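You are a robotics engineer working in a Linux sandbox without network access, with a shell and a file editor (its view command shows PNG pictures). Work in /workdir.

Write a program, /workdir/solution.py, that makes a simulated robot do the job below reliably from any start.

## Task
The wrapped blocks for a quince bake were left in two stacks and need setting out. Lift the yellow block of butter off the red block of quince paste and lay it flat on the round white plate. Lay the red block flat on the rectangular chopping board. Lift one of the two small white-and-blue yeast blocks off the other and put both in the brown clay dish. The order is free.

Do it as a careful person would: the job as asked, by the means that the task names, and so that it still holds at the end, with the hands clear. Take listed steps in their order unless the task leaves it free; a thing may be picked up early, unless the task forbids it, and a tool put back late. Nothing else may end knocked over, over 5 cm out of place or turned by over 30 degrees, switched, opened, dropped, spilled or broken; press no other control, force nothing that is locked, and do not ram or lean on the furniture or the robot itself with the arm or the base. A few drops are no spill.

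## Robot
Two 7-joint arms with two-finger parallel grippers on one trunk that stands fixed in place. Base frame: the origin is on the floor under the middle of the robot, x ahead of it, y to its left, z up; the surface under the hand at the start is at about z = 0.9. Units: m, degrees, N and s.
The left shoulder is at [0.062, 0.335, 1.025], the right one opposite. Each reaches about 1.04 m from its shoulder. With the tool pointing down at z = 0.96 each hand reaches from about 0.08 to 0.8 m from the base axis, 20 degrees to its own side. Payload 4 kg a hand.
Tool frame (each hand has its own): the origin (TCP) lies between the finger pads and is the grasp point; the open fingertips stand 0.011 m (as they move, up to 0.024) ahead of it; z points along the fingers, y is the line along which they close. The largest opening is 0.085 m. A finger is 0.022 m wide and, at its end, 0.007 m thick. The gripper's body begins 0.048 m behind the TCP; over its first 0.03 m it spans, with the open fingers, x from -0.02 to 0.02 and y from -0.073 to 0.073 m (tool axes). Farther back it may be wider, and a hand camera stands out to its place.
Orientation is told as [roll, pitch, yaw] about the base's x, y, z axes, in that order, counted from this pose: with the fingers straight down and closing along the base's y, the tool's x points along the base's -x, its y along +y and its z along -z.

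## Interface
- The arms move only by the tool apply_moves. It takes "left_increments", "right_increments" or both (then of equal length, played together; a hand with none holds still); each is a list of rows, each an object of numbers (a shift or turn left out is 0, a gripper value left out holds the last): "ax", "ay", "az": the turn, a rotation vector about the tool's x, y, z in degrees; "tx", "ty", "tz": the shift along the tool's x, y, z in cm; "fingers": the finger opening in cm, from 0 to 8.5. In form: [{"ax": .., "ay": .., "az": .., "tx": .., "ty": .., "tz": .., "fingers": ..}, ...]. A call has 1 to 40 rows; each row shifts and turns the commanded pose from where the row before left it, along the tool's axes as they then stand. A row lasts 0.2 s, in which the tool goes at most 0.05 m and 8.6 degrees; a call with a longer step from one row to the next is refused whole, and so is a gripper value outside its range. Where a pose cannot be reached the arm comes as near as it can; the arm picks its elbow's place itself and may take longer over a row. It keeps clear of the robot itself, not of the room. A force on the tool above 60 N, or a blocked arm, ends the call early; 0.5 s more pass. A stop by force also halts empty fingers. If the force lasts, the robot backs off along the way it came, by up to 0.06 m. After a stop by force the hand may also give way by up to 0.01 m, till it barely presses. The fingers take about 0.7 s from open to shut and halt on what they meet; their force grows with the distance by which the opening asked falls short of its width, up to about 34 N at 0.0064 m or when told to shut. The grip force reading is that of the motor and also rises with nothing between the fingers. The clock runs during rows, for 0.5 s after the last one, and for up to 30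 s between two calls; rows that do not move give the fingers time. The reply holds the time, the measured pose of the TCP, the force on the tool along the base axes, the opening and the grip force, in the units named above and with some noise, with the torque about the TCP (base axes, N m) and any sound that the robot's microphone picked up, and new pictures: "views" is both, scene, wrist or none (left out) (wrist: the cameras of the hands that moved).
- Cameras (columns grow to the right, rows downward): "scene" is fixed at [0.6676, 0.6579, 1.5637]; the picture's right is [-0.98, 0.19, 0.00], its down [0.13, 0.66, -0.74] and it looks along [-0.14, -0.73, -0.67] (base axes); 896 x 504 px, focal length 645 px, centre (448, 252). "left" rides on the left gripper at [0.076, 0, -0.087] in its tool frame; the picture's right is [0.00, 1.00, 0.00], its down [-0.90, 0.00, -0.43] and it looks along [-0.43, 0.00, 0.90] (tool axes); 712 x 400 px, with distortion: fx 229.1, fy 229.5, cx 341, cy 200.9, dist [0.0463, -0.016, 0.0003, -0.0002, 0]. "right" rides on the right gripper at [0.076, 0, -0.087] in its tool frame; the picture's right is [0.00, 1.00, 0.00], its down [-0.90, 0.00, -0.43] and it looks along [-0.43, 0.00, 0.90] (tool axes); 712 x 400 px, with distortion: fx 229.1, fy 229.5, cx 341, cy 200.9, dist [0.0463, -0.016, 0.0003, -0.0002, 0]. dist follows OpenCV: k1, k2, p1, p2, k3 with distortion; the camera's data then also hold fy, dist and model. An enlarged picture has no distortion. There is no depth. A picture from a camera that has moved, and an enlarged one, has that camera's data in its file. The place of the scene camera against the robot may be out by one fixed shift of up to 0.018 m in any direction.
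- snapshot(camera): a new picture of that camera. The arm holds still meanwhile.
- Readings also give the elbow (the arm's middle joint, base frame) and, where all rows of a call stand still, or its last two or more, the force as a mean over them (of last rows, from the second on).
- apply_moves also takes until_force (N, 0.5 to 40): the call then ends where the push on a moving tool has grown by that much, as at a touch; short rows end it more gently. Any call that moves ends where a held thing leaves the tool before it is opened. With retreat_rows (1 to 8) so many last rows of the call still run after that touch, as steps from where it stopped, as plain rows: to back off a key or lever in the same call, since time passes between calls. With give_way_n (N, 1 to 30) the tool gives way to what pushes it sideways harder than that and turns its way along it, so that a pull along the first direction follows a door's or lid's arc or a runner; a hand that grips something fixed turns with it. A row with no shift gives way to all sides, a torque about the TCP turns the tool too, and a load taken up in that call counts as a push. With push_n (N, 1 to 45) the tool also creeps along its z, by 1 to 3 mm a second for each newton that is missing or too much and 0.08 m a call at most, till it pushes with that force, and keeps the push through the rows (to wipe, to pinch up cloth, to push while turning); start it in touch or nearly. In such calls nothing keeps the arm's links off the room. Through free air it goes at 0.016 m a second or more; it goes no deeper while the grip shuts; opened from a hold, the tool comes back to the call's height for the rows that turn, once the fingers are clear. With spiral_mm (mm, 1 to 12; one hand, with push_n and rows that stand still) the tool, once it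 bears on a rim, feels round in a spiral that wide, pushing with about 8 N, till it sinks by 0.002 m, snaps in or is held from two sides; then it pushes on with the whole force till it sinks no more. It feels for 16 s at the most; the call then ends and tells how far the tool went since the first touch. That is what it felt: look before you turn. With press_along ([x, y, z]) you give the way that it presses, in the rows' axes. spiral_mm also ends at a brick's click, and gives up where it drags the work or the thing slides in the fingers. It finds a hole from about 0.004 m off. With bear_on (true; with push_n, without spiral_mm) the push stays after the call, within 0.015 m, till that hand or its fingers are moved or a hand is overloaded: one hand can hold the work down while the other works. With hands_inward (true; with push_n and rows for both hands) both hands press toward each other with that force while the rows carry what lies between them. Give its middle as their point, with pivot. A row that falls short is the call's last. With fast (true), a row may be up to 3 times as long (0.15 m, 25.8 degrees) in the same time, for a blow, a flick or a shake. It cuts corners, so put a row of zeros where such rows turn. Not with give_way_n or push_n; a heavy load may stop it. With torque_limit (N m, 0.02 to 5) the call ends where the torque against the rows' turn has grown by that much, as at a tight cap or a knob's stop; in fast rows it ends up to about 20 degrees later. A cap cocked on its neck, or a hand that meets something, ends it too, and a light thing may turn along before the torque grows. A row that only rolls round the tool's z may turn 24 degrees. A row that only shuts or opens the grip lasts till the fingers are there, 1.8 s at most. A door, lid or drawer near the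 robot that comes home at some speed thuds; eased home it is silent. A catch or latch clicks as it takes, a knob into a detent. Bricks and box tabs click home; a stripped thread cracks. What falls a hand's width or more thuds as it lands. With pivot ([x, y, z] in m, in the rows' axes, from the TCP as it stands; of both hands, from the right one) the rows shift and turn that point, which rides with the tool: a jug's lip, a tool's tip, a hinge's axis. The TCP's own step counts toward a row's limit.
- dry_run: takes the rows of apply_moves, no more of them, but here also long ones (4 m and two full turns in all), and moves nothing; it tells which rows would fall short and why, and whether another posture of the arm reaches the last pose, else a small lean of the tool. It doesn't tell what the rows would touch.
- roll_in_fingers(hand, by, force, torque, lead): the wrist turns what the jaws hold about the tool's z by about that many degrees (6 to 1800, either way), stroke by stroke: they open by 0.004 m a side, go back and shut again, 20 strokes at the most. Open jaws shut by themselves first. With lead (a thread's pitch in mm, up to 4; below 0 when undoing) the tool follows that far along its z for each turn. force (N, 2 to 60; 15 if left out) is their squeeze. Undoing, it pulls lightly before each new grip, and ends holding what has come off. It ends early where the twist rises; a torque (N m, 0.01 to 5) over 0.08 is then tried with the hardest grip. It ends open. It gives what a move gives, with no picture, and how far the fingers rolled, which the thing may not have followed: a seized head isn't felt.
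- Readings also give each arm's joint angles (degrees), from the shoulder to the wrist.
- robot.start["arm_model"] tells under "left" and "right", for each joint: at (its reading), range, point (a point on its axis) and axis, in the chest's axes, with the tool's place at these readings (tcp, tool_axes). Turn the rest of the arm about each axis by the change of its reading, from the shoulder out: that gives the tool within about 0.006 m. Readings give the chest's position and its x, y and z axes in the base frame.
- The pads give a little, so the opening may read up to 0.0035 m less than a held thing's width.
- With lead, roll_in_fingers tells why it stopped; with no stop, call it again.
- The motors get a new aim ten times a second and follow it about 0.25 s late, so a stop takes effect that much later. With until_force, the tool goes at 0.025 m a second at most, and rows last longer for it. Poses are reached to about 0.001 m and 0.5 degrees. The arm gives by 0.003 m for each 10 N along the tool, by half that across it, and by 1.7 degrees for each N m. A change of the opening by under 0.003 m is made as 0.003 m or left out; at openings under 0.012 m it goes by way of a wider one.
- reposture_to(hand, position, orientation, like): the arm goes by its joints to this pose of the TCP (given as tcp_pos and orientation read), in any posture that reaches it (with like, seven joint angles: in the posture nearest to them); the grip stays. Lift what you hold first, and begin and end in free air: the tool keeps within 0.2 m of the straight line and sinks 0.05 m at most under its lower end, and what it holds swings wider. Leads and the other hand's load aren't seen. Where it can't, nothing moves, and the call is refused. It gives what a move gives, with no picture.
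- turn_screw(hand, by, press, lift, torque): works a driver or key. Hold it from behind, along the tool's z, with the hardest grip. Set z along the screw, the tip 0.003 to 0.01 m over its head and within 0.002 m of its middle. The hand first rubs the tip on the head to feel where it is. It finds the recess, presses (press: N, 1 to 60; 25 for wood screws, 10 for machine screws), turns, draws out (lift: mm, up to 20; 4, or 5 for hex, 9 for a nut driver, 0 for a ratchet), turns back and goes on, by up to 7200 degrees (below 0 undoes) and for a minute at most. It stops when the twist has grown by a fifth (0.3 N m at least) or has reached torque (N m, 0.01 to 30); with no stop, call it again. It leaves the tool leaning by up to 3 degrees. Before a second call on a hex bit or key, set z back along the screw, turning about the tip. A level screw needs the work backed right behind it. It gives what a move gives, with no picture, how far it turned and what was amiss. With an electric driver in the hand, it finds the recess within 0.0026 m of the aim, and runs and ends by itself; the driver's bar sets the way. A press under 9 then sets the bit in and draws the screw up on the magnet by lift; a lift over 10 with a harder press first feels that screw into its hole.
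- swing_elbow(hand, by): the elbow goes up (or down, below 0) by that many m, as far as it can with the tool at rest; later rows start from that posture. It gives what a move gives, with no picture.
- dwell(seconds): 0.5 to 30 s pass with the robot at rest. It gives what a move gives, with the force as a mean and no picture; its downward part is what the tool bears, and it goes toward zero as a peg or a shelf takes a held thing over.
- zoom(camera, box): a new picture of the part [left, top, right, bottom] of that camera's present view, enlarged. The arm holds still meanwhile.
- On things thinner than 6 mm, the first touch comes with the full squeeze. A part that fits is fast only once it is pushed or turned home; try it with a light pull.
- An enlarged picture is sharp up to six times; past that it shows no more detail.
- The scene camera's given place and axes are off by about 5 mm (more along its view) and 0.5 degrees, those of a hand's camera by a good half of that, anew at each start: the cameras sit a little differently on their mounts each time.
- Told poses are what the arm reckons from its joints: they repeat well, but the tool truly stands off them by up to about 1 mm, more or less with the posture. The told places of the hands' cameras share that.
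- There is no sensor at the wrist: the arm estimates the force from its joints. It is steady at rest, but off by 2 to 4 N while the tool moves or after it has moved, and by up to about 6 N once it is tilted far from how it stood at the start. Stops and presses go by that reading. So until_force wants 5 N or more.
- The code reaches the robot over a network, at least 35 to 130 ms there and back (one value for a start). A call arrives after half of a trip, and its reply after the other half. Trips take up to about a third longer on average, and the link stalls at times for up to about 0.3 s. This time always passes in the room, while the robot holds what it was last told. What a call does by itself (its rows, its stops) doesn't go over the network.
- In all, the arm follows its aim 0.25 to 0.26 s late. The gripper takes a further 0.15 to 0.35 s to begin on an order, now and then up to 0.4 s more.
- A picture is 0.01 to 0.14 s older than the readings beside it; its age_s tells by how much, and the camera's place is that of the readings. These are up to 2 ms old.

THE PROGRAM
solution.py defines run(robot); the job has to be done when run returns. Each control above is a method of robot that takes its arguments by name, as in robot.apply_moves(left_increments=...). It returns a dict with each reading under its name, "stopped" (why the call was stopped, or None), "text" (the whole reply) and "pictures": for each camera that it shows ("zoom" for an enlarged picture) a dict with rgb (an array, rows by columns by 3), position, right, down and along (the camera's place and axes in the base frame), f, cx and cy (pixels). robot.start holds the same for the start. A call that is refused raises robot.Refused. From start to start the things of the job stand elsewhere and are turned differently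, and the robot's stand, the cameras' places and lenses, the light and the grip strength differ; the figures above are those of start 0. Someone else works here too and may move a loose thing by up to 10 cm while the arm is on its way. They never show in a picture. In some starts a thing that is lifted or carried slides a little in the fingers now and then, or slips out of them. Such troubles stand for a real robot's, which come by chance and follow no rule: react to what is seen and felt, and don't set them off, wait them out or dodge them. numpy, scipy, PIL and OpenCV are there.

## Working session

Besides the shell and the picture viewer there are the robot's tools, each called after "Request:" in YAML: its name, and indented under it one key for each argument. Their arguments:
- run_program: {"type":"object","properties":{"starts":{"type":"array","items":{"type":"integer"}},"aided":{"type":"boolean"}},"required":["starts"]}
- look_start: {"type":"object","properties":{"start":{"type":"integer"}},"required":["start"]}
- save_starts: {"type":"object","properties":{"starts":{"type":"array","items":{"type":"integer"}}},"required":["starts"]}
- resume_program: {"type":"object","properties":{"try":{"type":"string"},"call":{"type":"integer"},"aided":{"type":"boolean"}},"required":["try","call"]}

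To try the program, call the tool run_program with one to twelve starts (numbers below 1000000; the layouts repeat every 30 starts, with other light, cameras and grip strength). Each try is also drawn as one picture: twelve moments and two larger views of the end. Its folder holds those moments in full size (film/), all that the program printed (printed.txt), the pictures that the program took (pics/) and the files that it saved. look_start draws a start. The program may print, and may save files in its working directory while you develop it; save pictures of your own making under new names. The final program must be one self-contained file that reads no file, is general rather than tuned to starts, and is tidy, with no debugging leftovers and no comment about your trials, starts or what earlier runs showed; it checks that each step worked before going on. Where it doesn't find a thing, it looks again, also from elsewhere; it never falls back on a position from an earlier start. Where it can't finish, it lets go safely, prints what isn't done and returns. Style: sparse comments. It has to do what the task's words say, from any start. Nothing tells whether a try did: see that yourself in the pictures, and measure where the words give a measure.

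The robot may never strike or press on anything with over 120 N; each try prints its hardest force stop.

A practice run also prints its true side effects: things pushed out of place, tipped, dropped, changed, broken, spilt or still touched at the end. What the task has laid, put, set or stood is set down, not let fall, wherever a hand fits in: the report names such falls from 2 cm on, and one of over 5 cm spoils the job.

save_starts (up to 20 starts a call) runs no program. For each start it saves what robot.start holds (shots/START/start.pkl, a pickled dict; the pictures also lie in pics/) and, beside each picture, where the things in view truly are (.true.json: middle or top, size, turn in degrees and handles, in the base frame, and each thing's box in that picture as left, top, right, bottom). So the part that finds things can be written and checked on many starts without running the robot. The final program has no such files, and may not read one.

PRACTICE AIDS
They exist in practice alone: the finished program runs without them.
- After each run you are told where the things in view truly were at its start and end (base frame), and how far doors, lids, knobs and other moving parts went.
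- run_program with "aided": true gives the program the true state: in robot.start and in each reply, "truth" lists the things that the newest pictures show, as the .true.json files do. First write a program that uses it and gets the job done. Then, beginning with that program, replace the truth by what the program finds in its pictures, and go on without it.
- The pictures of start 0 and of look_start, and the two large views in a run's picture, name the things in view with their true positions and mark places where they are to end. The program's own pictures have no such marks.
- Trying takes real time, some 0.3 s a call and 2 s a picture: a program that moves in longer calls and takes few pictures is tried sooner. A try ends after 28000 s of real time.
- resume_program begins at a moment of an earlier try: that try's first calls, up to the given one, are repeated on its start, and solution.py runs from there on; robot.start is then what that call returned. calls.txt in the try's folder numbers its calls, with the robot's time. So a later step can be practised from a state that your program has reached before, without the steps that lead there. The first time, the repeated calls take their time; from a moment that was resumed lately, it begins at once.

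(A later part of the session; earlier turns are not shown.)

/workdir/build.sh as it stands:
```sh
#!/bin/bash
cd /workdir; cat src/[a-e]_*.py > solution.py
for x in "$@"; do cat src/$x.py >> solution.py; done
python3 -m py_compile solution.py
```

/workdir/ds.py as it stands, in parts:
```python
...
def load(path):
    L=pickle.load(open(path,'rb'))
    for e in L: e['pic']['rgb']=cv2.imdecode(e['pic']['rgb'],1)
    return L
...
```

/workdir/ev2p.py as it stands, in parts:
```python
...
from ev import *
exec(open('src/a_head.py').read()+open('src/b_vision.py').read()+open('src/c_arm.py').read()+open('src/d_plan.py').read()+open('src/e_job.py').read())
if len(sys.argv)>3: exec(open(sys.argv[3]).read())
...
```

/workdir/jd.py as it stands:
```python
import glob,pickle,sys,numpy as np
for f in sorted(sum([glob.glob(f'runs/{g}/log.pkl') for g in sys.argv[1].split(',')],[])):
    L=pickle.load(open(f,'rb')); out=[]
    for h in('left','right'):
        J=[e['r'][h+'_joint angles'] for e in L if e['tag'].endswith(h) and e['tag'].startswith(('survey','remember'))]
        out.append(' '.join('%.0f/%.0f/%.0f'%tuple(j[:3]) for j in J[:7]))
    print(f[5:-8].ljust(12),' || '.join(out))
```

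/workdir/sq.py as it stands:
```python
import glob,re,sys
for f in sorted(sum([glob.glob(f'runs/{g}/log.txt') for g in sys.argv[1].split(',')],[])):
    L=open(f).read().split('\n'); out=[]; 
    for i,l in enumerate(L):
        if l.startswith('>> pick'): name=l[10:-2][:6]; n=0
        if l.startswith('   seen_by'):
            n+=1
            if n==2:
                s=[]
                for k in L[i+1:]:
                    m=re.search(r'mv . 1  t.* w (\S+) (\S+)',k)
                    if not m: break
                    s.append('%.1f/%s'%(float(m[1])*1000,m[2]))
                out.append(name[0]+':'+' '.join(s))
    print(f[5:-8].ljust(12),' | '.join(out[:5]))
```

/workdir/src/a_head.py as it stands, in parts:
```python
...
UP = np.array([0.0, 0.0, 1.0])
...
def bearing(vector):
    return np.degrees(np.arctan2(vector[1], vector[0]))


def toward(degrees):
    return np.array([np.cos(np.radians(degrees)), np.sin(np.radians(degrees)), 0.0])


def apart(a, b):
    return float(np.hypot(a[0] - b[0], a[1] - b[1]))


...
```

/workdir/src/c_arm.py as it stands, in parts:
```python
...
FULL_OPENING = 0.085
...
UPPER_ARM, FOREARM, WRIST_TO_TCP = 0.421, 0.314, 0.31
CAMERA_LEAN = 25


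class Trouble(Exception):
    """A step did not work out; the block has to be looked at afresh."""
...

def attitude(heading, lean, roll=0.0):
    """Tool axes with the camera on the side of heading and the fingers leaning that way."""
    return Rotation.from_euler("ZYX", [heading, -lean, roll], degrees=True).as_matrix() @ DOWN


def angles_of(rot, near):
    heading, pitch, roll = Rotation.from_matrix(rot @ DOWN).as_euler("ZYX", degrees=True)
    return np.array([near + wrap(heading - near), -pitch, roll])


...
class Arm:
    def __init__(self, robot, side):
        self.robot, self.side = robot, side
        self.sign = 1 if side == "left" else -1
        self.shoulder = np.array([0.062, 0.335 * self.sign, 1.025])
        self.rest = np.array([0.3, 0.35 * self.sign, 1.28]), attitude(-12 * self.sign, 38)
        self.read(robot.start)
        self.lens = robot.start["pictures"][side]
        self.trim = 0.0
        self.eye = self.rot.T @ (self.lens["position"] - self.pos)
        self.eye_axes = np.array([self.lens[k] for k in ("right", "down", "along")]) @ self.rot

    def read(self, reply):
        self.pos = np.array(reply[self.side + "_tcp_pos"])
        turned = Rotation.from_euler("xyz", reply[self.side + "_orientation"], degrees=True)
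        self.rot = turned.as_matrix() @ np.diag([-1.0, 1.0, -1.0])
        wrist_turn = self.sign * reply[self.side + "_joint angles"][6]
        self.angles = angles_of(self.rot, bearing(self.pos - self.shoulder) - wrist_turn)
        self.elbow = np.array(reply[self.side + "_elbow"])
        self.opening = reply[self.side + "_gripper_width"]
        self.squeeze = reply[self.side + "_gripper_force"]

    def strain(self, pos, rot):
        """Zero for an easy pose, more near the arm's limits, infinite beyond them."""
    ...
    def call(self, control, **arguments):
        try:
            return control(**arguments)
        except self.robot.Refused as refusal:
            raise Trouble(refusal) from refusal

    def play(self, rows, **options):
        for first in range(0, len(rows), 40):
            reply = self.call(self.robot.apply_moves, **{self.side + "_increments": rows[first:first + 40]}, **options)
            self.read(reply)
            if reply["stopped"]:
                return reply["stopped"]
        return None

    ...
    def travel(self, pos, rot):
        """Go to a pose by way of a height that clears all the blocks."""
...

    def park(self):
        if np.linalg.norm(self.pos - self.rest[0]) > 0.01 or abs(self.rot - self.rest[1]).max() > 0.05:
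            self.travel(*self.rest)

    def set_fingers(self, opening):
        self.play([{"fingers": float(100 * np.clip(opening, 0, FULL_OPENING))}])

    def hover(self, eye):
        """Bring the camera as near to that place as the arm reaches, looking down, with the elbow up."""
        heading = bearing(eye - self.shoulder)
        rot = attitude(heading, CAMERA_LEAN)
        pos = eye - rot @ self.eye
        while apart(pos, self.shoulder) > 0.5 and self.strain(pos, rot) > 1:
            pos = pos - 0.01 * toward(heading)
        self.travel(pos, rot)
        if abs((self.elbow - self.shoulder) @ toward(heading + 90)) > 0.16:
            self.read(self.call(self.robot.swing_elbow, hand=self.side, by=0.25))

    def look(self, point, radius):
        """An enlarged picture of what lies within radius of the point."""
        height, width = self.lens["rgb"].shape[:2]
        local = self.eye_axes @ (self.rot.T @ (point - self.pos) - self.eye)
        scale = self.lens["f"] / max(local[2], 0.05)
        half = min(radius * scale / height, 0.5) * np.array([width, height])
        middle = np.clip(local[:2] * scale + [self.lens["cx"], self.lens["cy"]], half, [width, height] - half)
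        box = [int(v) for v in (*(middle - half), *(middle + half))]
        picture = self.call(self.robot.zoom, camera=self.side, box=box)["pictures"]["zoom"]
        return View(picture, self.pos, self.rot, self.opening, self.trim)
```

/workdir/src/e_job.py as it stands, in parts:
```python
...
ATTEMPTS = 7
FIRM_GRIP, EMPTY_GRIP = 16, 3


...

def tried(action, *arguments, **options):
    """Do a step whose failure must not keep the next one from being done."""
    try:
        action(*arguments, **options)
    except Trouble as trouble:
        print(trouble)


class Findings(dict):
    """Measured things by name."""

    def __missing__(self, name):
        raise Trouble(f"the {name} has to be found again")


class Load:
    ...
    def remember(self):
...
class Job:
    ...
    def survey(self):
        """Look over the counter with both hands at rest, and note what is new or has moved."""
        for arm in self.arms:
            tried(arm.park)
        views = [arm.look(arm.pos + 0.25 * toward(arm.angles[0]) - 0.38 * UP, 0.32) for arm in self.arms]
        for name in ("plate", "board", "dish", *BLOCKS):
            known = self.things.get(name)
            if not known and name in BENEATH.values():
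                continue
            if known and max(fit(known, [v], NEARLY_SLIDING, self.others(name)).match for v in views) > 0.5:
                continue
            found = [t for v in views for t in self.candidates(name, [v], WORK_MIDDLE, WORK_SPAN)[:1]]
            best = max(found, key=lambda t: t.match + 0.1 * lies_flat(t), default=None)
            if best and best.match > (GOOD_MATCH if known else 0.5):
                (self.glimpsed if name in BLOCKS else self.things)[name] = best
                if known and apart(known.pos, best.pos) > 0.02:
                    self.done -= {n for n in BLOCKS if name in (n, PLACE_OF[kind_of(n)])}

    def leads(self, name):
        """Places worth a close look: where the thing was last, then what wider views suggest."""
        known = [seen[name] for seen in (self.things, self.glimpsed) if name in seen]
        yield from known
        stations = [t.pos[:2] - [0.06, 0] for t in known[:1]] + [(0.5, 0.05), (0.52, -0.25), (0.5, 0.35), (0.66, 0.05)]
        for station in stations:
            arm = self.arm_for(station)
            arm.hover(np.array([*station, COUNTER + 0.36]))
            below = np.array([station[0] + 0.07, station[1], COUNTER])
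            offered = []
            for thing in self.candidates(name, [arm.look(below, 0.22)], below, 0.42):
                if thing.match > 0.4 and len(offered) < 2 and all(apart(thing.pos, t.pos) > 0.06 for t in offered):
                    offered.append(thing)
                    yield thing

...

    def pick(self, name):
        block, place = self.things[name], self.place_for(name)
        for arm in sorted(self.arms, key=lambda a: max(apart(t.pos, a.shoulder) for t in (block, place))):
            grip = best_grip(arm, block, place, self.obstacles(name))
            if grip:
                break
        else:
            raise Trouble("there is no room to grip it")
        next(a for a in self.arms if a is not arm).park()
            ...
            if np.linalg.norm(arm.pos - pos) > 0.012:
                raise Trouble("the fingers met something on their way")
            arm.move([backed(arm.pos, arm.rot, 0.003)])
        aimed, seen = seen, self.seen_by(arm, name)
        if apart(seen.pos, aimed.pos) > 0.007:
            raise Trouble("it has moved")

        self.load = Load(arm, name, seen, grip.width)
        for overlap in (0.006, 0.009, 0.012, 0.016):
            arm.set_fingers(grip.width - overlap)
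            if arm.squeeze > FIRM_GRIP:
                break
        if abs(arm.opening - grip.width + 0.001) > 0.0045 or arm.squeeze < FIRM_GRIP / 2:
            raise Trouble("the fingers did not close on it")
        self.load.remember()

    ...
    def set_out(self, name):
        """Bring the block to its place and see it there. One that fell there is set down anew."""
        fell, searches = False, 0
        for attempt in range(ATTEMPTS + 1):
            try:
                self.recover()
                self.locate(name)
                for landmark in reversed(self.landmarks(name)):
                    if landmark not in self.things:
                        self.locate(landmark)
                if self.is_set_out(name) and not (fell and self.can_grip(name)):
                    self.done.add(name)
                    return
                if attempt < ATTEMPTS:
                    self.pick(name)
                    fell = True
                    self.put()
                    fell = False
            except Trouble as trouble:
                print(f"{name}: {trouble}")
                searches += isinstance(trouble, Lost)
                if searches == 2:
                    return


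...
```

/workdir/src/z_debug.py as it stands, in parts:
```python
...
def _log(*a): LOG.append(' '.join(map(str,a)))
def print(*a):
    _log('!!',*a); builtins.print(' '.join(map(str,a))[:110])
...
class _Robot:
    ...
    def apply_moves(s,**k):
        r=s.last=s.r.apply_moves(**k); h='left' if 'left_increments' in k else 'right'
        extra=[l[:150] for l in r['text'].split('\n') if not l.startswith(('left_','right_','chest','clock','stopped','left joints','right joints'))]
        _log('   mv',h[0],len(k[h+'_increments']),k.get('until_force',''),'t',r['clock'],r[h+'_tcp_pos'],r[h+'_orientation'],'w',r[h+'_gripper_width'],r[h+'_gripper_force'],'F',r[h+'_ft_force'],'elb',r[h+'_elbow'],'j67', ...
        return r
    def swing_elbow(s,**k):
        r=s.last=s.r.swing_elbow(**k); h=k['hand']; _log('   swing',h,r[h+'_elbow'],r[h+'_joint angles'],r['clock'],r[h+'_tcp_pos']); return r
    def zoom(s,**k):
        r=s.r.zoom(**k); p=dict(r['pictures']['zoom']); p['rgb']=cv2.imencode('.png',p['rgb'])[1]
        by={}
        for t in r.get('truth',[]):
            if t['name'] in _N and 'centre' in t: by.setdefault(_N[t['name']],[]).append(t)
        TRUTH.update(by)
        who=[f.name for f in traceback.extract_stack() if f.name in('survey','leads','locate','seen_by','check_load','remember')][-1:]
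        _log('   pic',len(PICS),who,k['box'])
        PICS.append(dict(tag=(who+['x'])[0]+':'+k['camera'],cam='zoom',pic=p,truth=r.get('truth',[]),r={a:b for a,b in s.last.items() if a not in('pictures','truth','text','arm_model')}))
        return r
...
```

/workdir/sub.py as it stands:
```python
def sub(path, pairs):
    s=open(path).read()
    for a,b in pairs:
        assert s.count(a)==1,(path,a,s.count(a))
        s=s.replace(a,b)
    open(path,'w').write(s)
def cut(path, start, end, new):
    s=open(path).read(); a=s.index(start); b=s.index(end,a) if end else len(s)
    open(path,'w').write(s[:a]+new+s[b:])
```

```bash
cd /workdir && python3 - <<'E'
from sub import *
p='src/c_arm.py'
sub(p,[("CAMERA_LEAN = 25\n","CAMERA_LEAN = 25\nEASY_JOINTS = [0, 5, 0, 60, 0, 97, 10]\n"),
("np.array([0.3, 0.35 * self.sign, 1.28]), attitude(-12 * self.sign, 38)","np.array([0.465, 0.35 * self.sign, 1.32]), attitude(-10 * self.sign, 23)"),
("""        turned = Rotation.from_euler("xyz", reply[self.side + "_orientation"], degrees=True)
        self.rot = turned.as_matrix() @ np.diag([-1.0, 1.0, -1.0])
        wrist_turn = self.sign * reply[self.side + "_joint angles"][6]
        self.angles = angles_of(self.rot, bearing(self.pos - self.shoulder) - wrist_turn)
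        self.elbow = np.array(reply[self.side + "_elbow"])
""","""        self.orientation = reply[self.side + "_orientation"]
        self.rot = Rotation.from_euler("xyz", self.orientation, degrees=True).as_matrix() @ np.diag([-1.0, 1.0, -1.0])
        joints = reply[self.side + "_joint angles"]
        self.angles = angles_of(self.rot, bearing(self.pos - self.shoulder) - self.sign * joints[6])
        self.winding = max(abs(joints[0]), abs(joints[2]))
"""),
])
cut(p,"    def park(self)","    def look(self",'''    def park(self):
        """Go to rest, and there unwind the shoulder if it has drifted toward its limits."""
        if np.linalg.norm(self.pos - self.rest[0]) > 0.01 or abs(self.rot - self.rest[1]).max() > 0.05:
            tried(self.travel, *self.rest)
            if self.winding > 45 and self.pos[2] > 1.2:
                tried(self.unwind)

    def unwind(self):
        self.read(self.call(self.robot.reposture_to, hand=self.side, position=self.pos.tolist(),
                            orientation=self.orientation, like=EASY_JOINTS))

    def set_fingers(self, *openings):
        self.play([{"fingers": float(100 * np.clip(opening, 0, FULL_OPENING))} for opening in openings])

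    def grasp(self, width, force):
        """Close on a block in small stages till the grip has that force, or the block begins to give."""
        for overlap in (0.004, 0.005, 0.006, 0.007):
            self.set_fingers(width + 0.004, width - overlap)
            if self.squeeze > force or self.opening < width - 0.0022:
                break
        if abs(self.opening - width) > 0.005 or self.squeeze < 5:
            raise Trouble("the fingers did not close on it")

    def hover(self, eye):
        """Bring the camera as near to that place as the arm reaches, looking down."""
        if self.winding > 125:
            self.park()
        heading = bearing(eye - self.shoulder)
        rot = attitude(heading, CAMERA_LEAN)
        pos = eye - rot @ self.eye
        while apart(pos, self.shoulder) > 0.5 and self.strain(pos, rot) > 1:
            pos = pos - 0.01 * toward(heading)
        self.travel(pos, rot)

''')
sub(p,[("def attitude(",'''def tried(action, *arguments, **options):
    """Do something whose failure must not keep the next step from being done."""
    try:
        action(*arguments, **options)
    except Trouble as trouble:
        print(trouble)


def attitude(''')])
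p='src/e_job.py'
cut(p,"def tried(","class Findings","")
cut(p,"        for overlap in (0.006","        self.load.remember()","        arm.grasp(grip.width, force)\n")
sub(p,[("FIRM_GRIP, EMPTY_GRIP = 16, 3\n","# Grip forces (N). Butter and paste dent under much more than the firm one.\nEMPTY_GRIP, GENTLE_GRIP, FIRM_GRIP = 3, 9.5, 12\n"),
("def pick(self, name):","def pick(self, name, force):"),
("self.pick(name)","self.pick(name, FIRM_GRIP if fell else GENTLE_GRIP)"),
("            tried(arm.park)\n","            arm.park()\n"),
("arm.pos + 0.25 * toward(arm.angles[0]) - 0.38 * UP, 0.32","arm.pos + 0.15 * toward(arm.angles[0]) - 0.42 * UP, 0.32"),
("""                if thing.match > 0.4 and len(offered) < 2 and all(apart(thing.pos, t.pos) > 0.06 for t in offered):
""","""                enough = 0.4 if any(apart(thing.pos, t.pos) < 0.2 for t in known) else 0.65
                if thing.match > enough and len(offered) < 2 and all(apart(thing.pos, t.pos) > 0.06 for t in offered):
"""),
])
p='src/z_debug.py'
cut(p,"    def swing_elbow","    def zoom","""    def reposture_to(s,**k):
        h=k['hand']; b=s.last[h+'_joint angles']
        r=s.last=s.r.reposture_to(**k); _log('   repost',h,b,'->',r[h+'_joint angles'],r['clock'],r[h+'_tcp_pos'],r['stopped']); return r
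""")
sub(p,[("'j67',r[h+'_joint angles'][5:]","'j',[round(x) for x in r[h+'_joint angles']]")])
sub('sq.py',[("mv . 1  t","mv . [12]  t")])
E
./build.sh z_debug
```

```text
(no output)
```

Request:
run_program:
  starts: [35,48,3,14,9,11]
  aided: true

```text
start 35: the program ran to its end; ended at 142 s after 111 calls; force stops 0; side effects: none; picture: runs/013_start35/film.png
truly, at the start (base frame, m): butter pack middle [0.5, 0.107, 0.97], turned -90.0 degrees; dessert plate top [0.661, 0.397, 0.904], turned 135.0 degrees; quince paste pack middle [0.5, 0.107, 0.925], turned 0.0 degrees; wooden board middle [0.73, 0.107, 0.909], turned -90.0 degrees; yeast pack middle [0.5, -0.053, 0.952], turned -90.0 degrees; clay dish top [0.46, -0.238, 0.906], turned 79.0 degrees; yeast pack middle [0.5, -0.053, 0.917], turned -90.0 degrees; clay dish middle [0.46, -0.238, 0.921], turned 79.0 degrees; dessert plate middle [0.661, 0.397, 0.91], turned 135.0 degrees
truly, at the end (base frame, m): butter pack middle [0.663, 0.398, 0.927], turned 0.0 degrees; dessert plate top [0.661, 0.397, 0.904], turned 135.0 degrees; quince paste pack middle [0.729, 0.108, 0.943], turned 0.0 degrees; wooden board middle [0.73, 0.107, 0.909], turned -90.0 degrees; yeast pack middle [0.481, -0.242, 0.923], turned -100.0 degrees; clay dish top [0.46, -0.238, 0.906], turned 79.0 degrees; yeast pack middle [0.435, -0.234, 0.923], turned -100.0 degrees; clay dish middle [0.46, -0.238, 0.921], turned 79.0 degrees; serving spoon middle [0.674, 0.582, 1.066], turned -119.0 degrees; nylon turner middle [0.657, 0.613, 1.035], turned -179.0 degrees; ladle middle [0.677, 0.64, 1.052], turned 118.0 degrees; whisk middle [0.728, 0.605, 1.084], turned -14.0 degrees
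truly, parts that move: wide top drawer slides from 0 (shut) to 400 (open) mm: 0 at the start, 0 to 0 on the way, 0 at the end; soap pump slides from 0 (shut) to 18 (open) mm: -0 at the start, -0 to -0 on the way, -0 at the end; wide middle drawer slides from 0 (shut) to 400 (open) mm: 0 at the start, 0 to 0 on the way, 0 at the end
All four blocks are set out.

start 48: the program ran to its end; ended at 139 s after 110 calls; force stops 0; side effects: none; picture: runs/013_start48/film.png
truly, at the start (base frame, m): butter pack middle [0.5, 0.002, 0.97], turned -90.0 degrees; dessert plate top [0.623, 0.375, 0.904], turned -80.0 degrees; quince paste pack middle [0.5, 0.002, 0.925], turned 0.0 degrees; wooden board middle [0.68, 0.107, 0.909], turned -88.0 degrees; yeast pack middle [0.5, -0.158, 0.952], turned -90.0 degrees; clay dish top [0.694, -0.263, 0.906], turned -131.0 degrees; yeast pack middle [0.5, -0.158, 0.917], turned -90.0 degrees; clay dish middle [0.694, -0.263, 0.921], turned -131.0 degrees; dessert plate middle [0.623, 0.375, 0.91], turned -80.0 degrees; soap pump middle [0.854, -0.238, 1.054], slid to -0.0 (shut 0.0, open 0.018)
truly, at the end (base frame, m): butter pack middle [0.622, 0.377, 0.929], turned 0.0 degrees; dessert plate top [0.623, 0.375, 0.904], turned -80.0 degrees; quince paste pack middle [0.681, 0.109, 0.943], turned 2.0 degrees; wooden board middle [0.68, 0.107, 0.909], turned -88.0 degrees; yeast pack middle [0.717, -0.259, 0.923], turned -90.0 degrees; clay dish top [0.694, -0.263, 0.906], turned -131.0 degrees; yeast pack middle [0.668, -0.26, 0.923], turned -90.0 degrees; water filter lever middle [0.851, -0.44, 1.183], turned to 0.0 degrees (shut 0.0, open 80.0); serving spoon middle [0.674, 0.583, 1.066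], turned -118.0 degrees; nylon turner middle [0.657, 0.613, 1.035], turned -179.0 degrees; dessert plate middle [0.623, 0.375, 0.91], turned -80.0 degrees; ladle middle [0.677, 0.64, 1.052], turned 118.0 degrees; whisk middle [0.728, 0.605, 1.084], turned -14.0 degrees
truly, parts that move: soap pump slides from 0 (shut) to 18 (open) mm: -0 at the start, -0 to -0 on the way, -0 at the end; water filter lever turns from 0 (shut) to 80 (open) degrees: 0 at the start, 0 to 0 on the way, 0 at the end; wide top drawer slides from 0 (shut) to 400 (open) mm: 0 at the start, 0 to 0 on the way, 0 at the end; wide middle drawer slides from 0 (shut) to 400 (open) mm: 0 at the start, 0 to 0 on the way, 0 at the end; tap temperature collar turns from 0 (shut) to 60 (open) degrees: 0 at the start, 0 to 0 on the way, 0 at the end; tap lever turns from 0 (shut) to 28 (open) degrees: -0 at the start, -0 to -0 on the way, -0 at the end
All four blocks are set out.

start 3: the program ran to its end; ended at 167 s after 114 calls; force stops 0; side effects: none; picture: runs/013_start3/film.png
truly, at the start (base frame, m): butter pack middle [0.45, 0.253, 0.97], turned -90.0 degrees; dessert plate top [0.409, 0.55, 0.904], turned -92.0 degrees; quince paste pack middle [0.45, 0.253, 0.925], turned 0.0 degrees; wooden board middle [0.664, 0.196, 0.909], turned 178.0 degrees; yeast pack middle [0.45, 0.093, 0.952], turned -90.0 degrees; clay dish top [0.497, -0.017, 0.906], turned -1.0 degrees; yeast pack middle [0.45, 0.093, 0.917], turned -90.0 degrees; clay dish middle [0.497, -0.017, 0.921], turned -1.0 degrees; dessert plate middle [0.409, 0.55, 0.91], turned -92.0 degrees; soap pump middle [0.804, 0.013, 1.054], slid to -0.0 (shut 0.0, open 0.018)
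truly, at the end (base frame, m): butter pack middle [0.408, 0.551, 0.927], turned 15.0 degrees; dessert plate top [0.409, 0.55, 0.904], turned -92.0 degrees; quince paste pack middle [0.665, 0.197, 0.943], turned -2.0 degrees; wooden board middle [0.664, 0.196, 0.909], turned 178.0 degrees; yeast pack middle [0.512, -0.036, 0.923], turned -140.0 degrees; clay dish top [0.497, -0.017, 0.906], turned -1.0 degrees; yeast pack middle [0.483, 0.0, 0.923], turned -140.0 degrees; serving spoon middle [0.624, 0.633, 1.066], turned -118.0 degrees; whisk middle [0.678, 0.655, 1.084], turned -14.0 degrees; nylon turner middle [0.607, 0.663, 1.035], turned -179.0 degrees
truly, parts that move: soap pump slides from 0 (shut) to 18 (open) mm: -0 at the start, -0 to -0 on the way, -0 at the end; wide top drawer slides from 0 (shut) to 400 (open) mm: 0 at the start, 0 to 0 on the way, 0 at the end; wide middle drawer slides from 0 (shut) to 400 (open) mm: 0 at the start, 0 to 0 on the way, 0 at the end; front right burner knob turns from 0 (shut) to 170 (open) degrees: 0 at the start, 0 to 0 on the way, 0 at the end
All four blocks are set out.

start 14: the program ran to its end; ended at 153 s after 121 calls; force stops 0; side effects: none; picture: runs/013_start14/film.png
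truly, at the start (base frame, m): butter pack middle [0.45, 0.191, 0.97], turned -90.0 degrees; dessert plate top [0.423, 0.461, 0.904], turned -30.0 degrees; quince paste pack middle [0.45, 0.191, 0.925], turned 0.0 degrees; wooden board middle [0.68, 0.191, 0.909], turned -90.0 degrees; yeast pack middle [0.45, 0.031, 0.952], turned -90.0 degrees; clay dish top [0.61, -0.14, 0.906], turned -82.0 degrees; yeast pack middle [0.45, 0.031, 0.917], turned -90.0 degrees; dessert plate middle [0.423, 0.461, 0.91], turned -30.0 degrees; clay dish middle [0.61, -0.14, 0.921], turned -82.0 degrees; serving spoon middle [0.624, 0.582, 1.066], turned -119.0 degrees; nylon turner middle [0.607, 0.613, 1.035], turned -179.0 degrees
truly, at the end (base frame, m): butter pack middle [0.421, 0.464, 0.929], turned 0.0 degrees; dessert plate top [0.423, 0.461, 0.904], turned -30.0 degrees; quince paste pack middle [0.68, 0.194, 0.943], turned 0.0 degrees; wooden board middle [0.68, 0.191, 0.909], turned -90.0 degrees; yeast pack middle [0.632, -0.134, 0.923], turned -170.0 degrees; clay dish top [0.61, -0.14, 0.906], turned -82.0 degrees; yeast pack middle [0.584, -0.144, 0.923], turned -80.0 degrees; serving spoon middle [0.624, 0.582, 1.066], turned -119.0 degrees; nylon turner middle [0.607, 0.613, 1.035], turned -179.0 degrees; whisk middle [0.678, 0.605, 1.084], turned -14.0 degrees; ladle middle [0.627, 0.64, 1.052], turned 118.0 degrees; dessert plate middle [0.423, 0.461, 0.91], turned -30.0 degrees
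truly, parts that move: wide top drawer slides from 0 (shut) to 400 (open) mm: 0 at the start, 0 to 0 on the way, 0 at the end; soap pump slides from 0 (shut) to 18 (open) mm: -0 at the start, -0 to -0 on the way, -0 at the end; wide middle drawer slides from 0 (shut) to 400 (open) mm: 0 at the start, 0 to 0 on the way, 0 at the end; front right burner knob turns from 0 (shut) to 170 (open) degrees: 0 at the start, 0 to 0 on the way, 0 at the end
second yeast: it is not where it was
All four blocks are set out.

start 9: the program ran to its end; ended at 139 s after 109 calls; force stops 0; side effects: none; picture: runs/013_start9/film.png
truly, at the start (base frame, m): butter pack middle [0.55, 0.073, 0.97], turned -90.0 degrees; dessert plate top [0.523, 0.437, 0.904], turned 56.0 degrees; quince paste pack middle [0.55, 0.073, 0.925], turned 0.0 degrees; wooden board middle [0.78, 0.073, 0.909], turned -90.0 degrees; yeast pack middle [0.55, -0.087, 0.952], turned -90.0 degrees; clay dish top [0.71, -0.329, 0.906], turned -176.0 degrees; yeast pack middle [0.55, -0.087, 0.917], turned -90.0 degrees; dessert plate middle [0.523, 0.437, 0.91], turned 56.0 degrees; clay dish middle [0.71, -0.329, 0.921], turned -176.0 degrees
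truly, at the end (base frame, m): butter pack middle [0.523, 0.439, 0.927], turned 0.0 degrees; dessert plate top [0.523, 0.437, 0.904], turned 56.0 degrees; quince paste pack middle [0.78, 0.073, 0.943], turned 0.0 degrees; wooden board middle [0.78, 0.073, 0.909], turned -90.0 degrees; yeast pack middle [0.732, -0.328, 0.923], turned -90.0 degrees; clay dish top [0.71, -0.329, 0.906], turned -176.0 degrees; yeast pack middle [0.684, -0.328, 0.923], turned -90.0 degrees; dessert plate middle [0.523, 0.437, 0.91], turned 56.0 degrees; serving spoon middle [0.724, 0.532, 1.066], turned -119.0 degrees; nylon turner middle [0.707, 0.563, 1.035], turned -179.0 degrees; ladle middle [0.727, 0.59, 1.052], turned 118.0 degrees
truly, parts that move: wide top drawer slides from 0 (shut) to 400 (open) mm: 0 at the start, 0 to 0 on the way, 0 at the end; soap pump slides from 0 (shut) to 18 (open) mm: -0 at the start, -0 to -0 on the way, -0 at the end; front right burner knob turns from 0 (shut) to 170 (open) degrees: 0 at the start, 0 to 0 on the way, 0 at the end; wide middle drawer slides from 0 (shut) to 400 (open) mm: 0 at the start, 0 to 0 on the way, 0 at the end; tap temperature collar turns from 0 (shut) to 60 (open) degrees: 0 at the start, 0 to 0 on the way, 0 at the end
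All four blocks are set out.

start 11: the program ran to its end; ended at 140 s after 110 calls; force stops 0; side effects: none; picture: runs/013_start11/film.png
truly, at the start (base frame, m): butter pack middle [0.45, 0.057, 0.97], turned -90.0 degrees; dessert plate top [0.47, 0.392, 0.904], turned -143.0 degrees; quince paste pack middle [0.45, 0.057, 0.925], turned 0.0 degrees; wooden board middle [0.68, 0.057, 0.909], turned -90.0 degrees; yeast pack middle [0.45, -0.103, 0.952], turned -90.0 degrees; clay dish top [0.468, -0.286, 0.906], turned 169.0 degrees; yeast pack middle [0.45, -0.103, 0.917], turned -90.0 degrees; clay dish middle [0.468, -0.286, 0.921], turned 169.0 degrees; soap pump middle [0.804, -0.183, 1.054], slid to -0.0 (shut 0.0, open 0.018); dessert plate middle [0.47, 0.392, 0.91], turned -143.0 degrees; soap dispenser middle [0.814, -0.179, 0.961], turned -70.0 degrees; oil cruet middle [0.815, -0.287, 0.977], turned -90.0 degrees
truly, at the end (base frame, m): butter pack middle [0.469, 0.392, 0.929], turned 30.0 degrees; dessert plate top [0.47, 0.392, 0.904], turned -143.0 degrees; quince paste pack middle [0.68, 0.057, 0.943], turned 0.0 degrees; wooden board middle [0.68, 0.057, 0.909], turned -90.0 degrees; yeast pack middle [0.49, -0.291, 0.923], turned -100.0 degrees; clay dish top [0.468, -0.286, 0.906], turned 169.0 degrees; yeast pack middle [0.442, -0.283, 0.923], turned -100.0 degrees; water filter lever middle [0.801, -0.39, 1.183], turned to 0.0 degrees (shut 0.0, open 80.0); clay dish middle [0.468, -0.286, 0.921], turned 169.0 degrees; dessert plate middle [0.47, 0.392, 0.91], turned -143.0 degrees; serving spoon middle [0.624, 0.632, 1.066], turned -119.0 degrees; whisk middle [0.678, 0.655, 1.084], turned -14.0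 degrees; nylon turner middle [0.607, 0.663, 1.035], turned -179.0 degrees
truly, parts that move: soap pump slides from 0 (shut) to 18 (open) mm: -0 at the start, -0 to -0 on the way, -0 at the end; water filter lever turns from 0 (shut) to 80 (open) degrees: 0 at the start, 0 to 0 on the way, 0 at the end; wide top drawer slides from 0 (shut) to 400 (open) mm: 0 at the start, 0 to 0 on the way, 0 at the end; wide middle drawer slides from 0 (shut) to 400 (open) mm: 0 at the start, 0 to 0 on the way, 0 at the end; tap lever turns from 0 (shut) to 28 (open) degrees: -0 at the start, -0 to -0 on the way, -0 at the end; tap temperature collar turns from 0 (shut) to 60 (open) degrees: 0 at the start, 0 to 0 on the way, 0 at the end
All four blocks are set out.
```

```bash
cd /workdir && ls runs | tail -20 && wc -l src/*.py && python3 sq.py '013*' | cut -c1-170 && python3 jd.py '013*' | cut -c1-170
```

```text
011_start15
011_start16
011_start18
011_start19
011_start2
011_start3
011_start4
011_start6
012_start13
012_start34
012_start35
012_start39
012_start44
012_start48
013_start11
013_start14
013_start3
013_start35
013_start48
013_start9
  139 src/a_head.py
  235 src/b_vision.py
  172 src/c_arm.py
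  189 src/d_plan.py
  373 src/e_job.py
   65 src/z_debug.py
 1173 total
013_start11  b:59.2/7.2 58.7/11.0 | q:69.3/8.4 68.9/11.0 | f:40.0/18.6 | s:40.0/18.1
013_start14  b:58.1/13.5 | q:68.0/14.5 | f:35.0/22.9 | s:39.9/22.9
013_start3   b:59.1/7.8 58.7/10.7 | q:69.3/8.2 68.6/9.8 | f:39.9/17.5 | s:39.9/17.1
013_start35  b:58.9/6.4 58.5/9.9 | q:68.8/7.4 68.4/10.1 | f:39.9/18.7 | s:39.9/18.2
013_start48  b:58.5/9.4 58.5/10.3 | q:68.4/9.2 68.0/12.1 | f:39.9/17.5 | s:39.9/17.3
013_start9   b:58.8/10.9 | q:68.3/8.8 68.3/11.2 | f:39.9/17.6 | s:39.9/17.7
013_start11  7/2/17 9/21/-15 56/20/12 -10/2/-1 || -11/2/-2 20/14/-26 32/16/-11 17/1/27
013_start14  -11/3/-2 2/18/2 -6/14/-40 -13/2/-5 || 16/2/27 12/28/-25 34/18/-26 -37/3/-30
013_start3   -10/2/-2 -1/18/10 -17/11/-37 -88/-28/-106 29/18/-17 -32/4/-26 || 18/2/29 7/2/17
013_start35  -12/3/-4 -16/31/-43 34/21/-2 -16/2/-8 || 14/2/24 52/21/14 69/27/38 12/2/22
013_start48  3/2/12 4/32/-31 52/28/9 -5/2/4 || -21/3/-14 12/15/-22 9/19/-27 -41/4/-37
013_start9   -13/3/-5 -11/39/-44 28/26/-14 -42/4/-38 || -10/2/-1 33/23/-1 36/26/2 -14/2/-7
```

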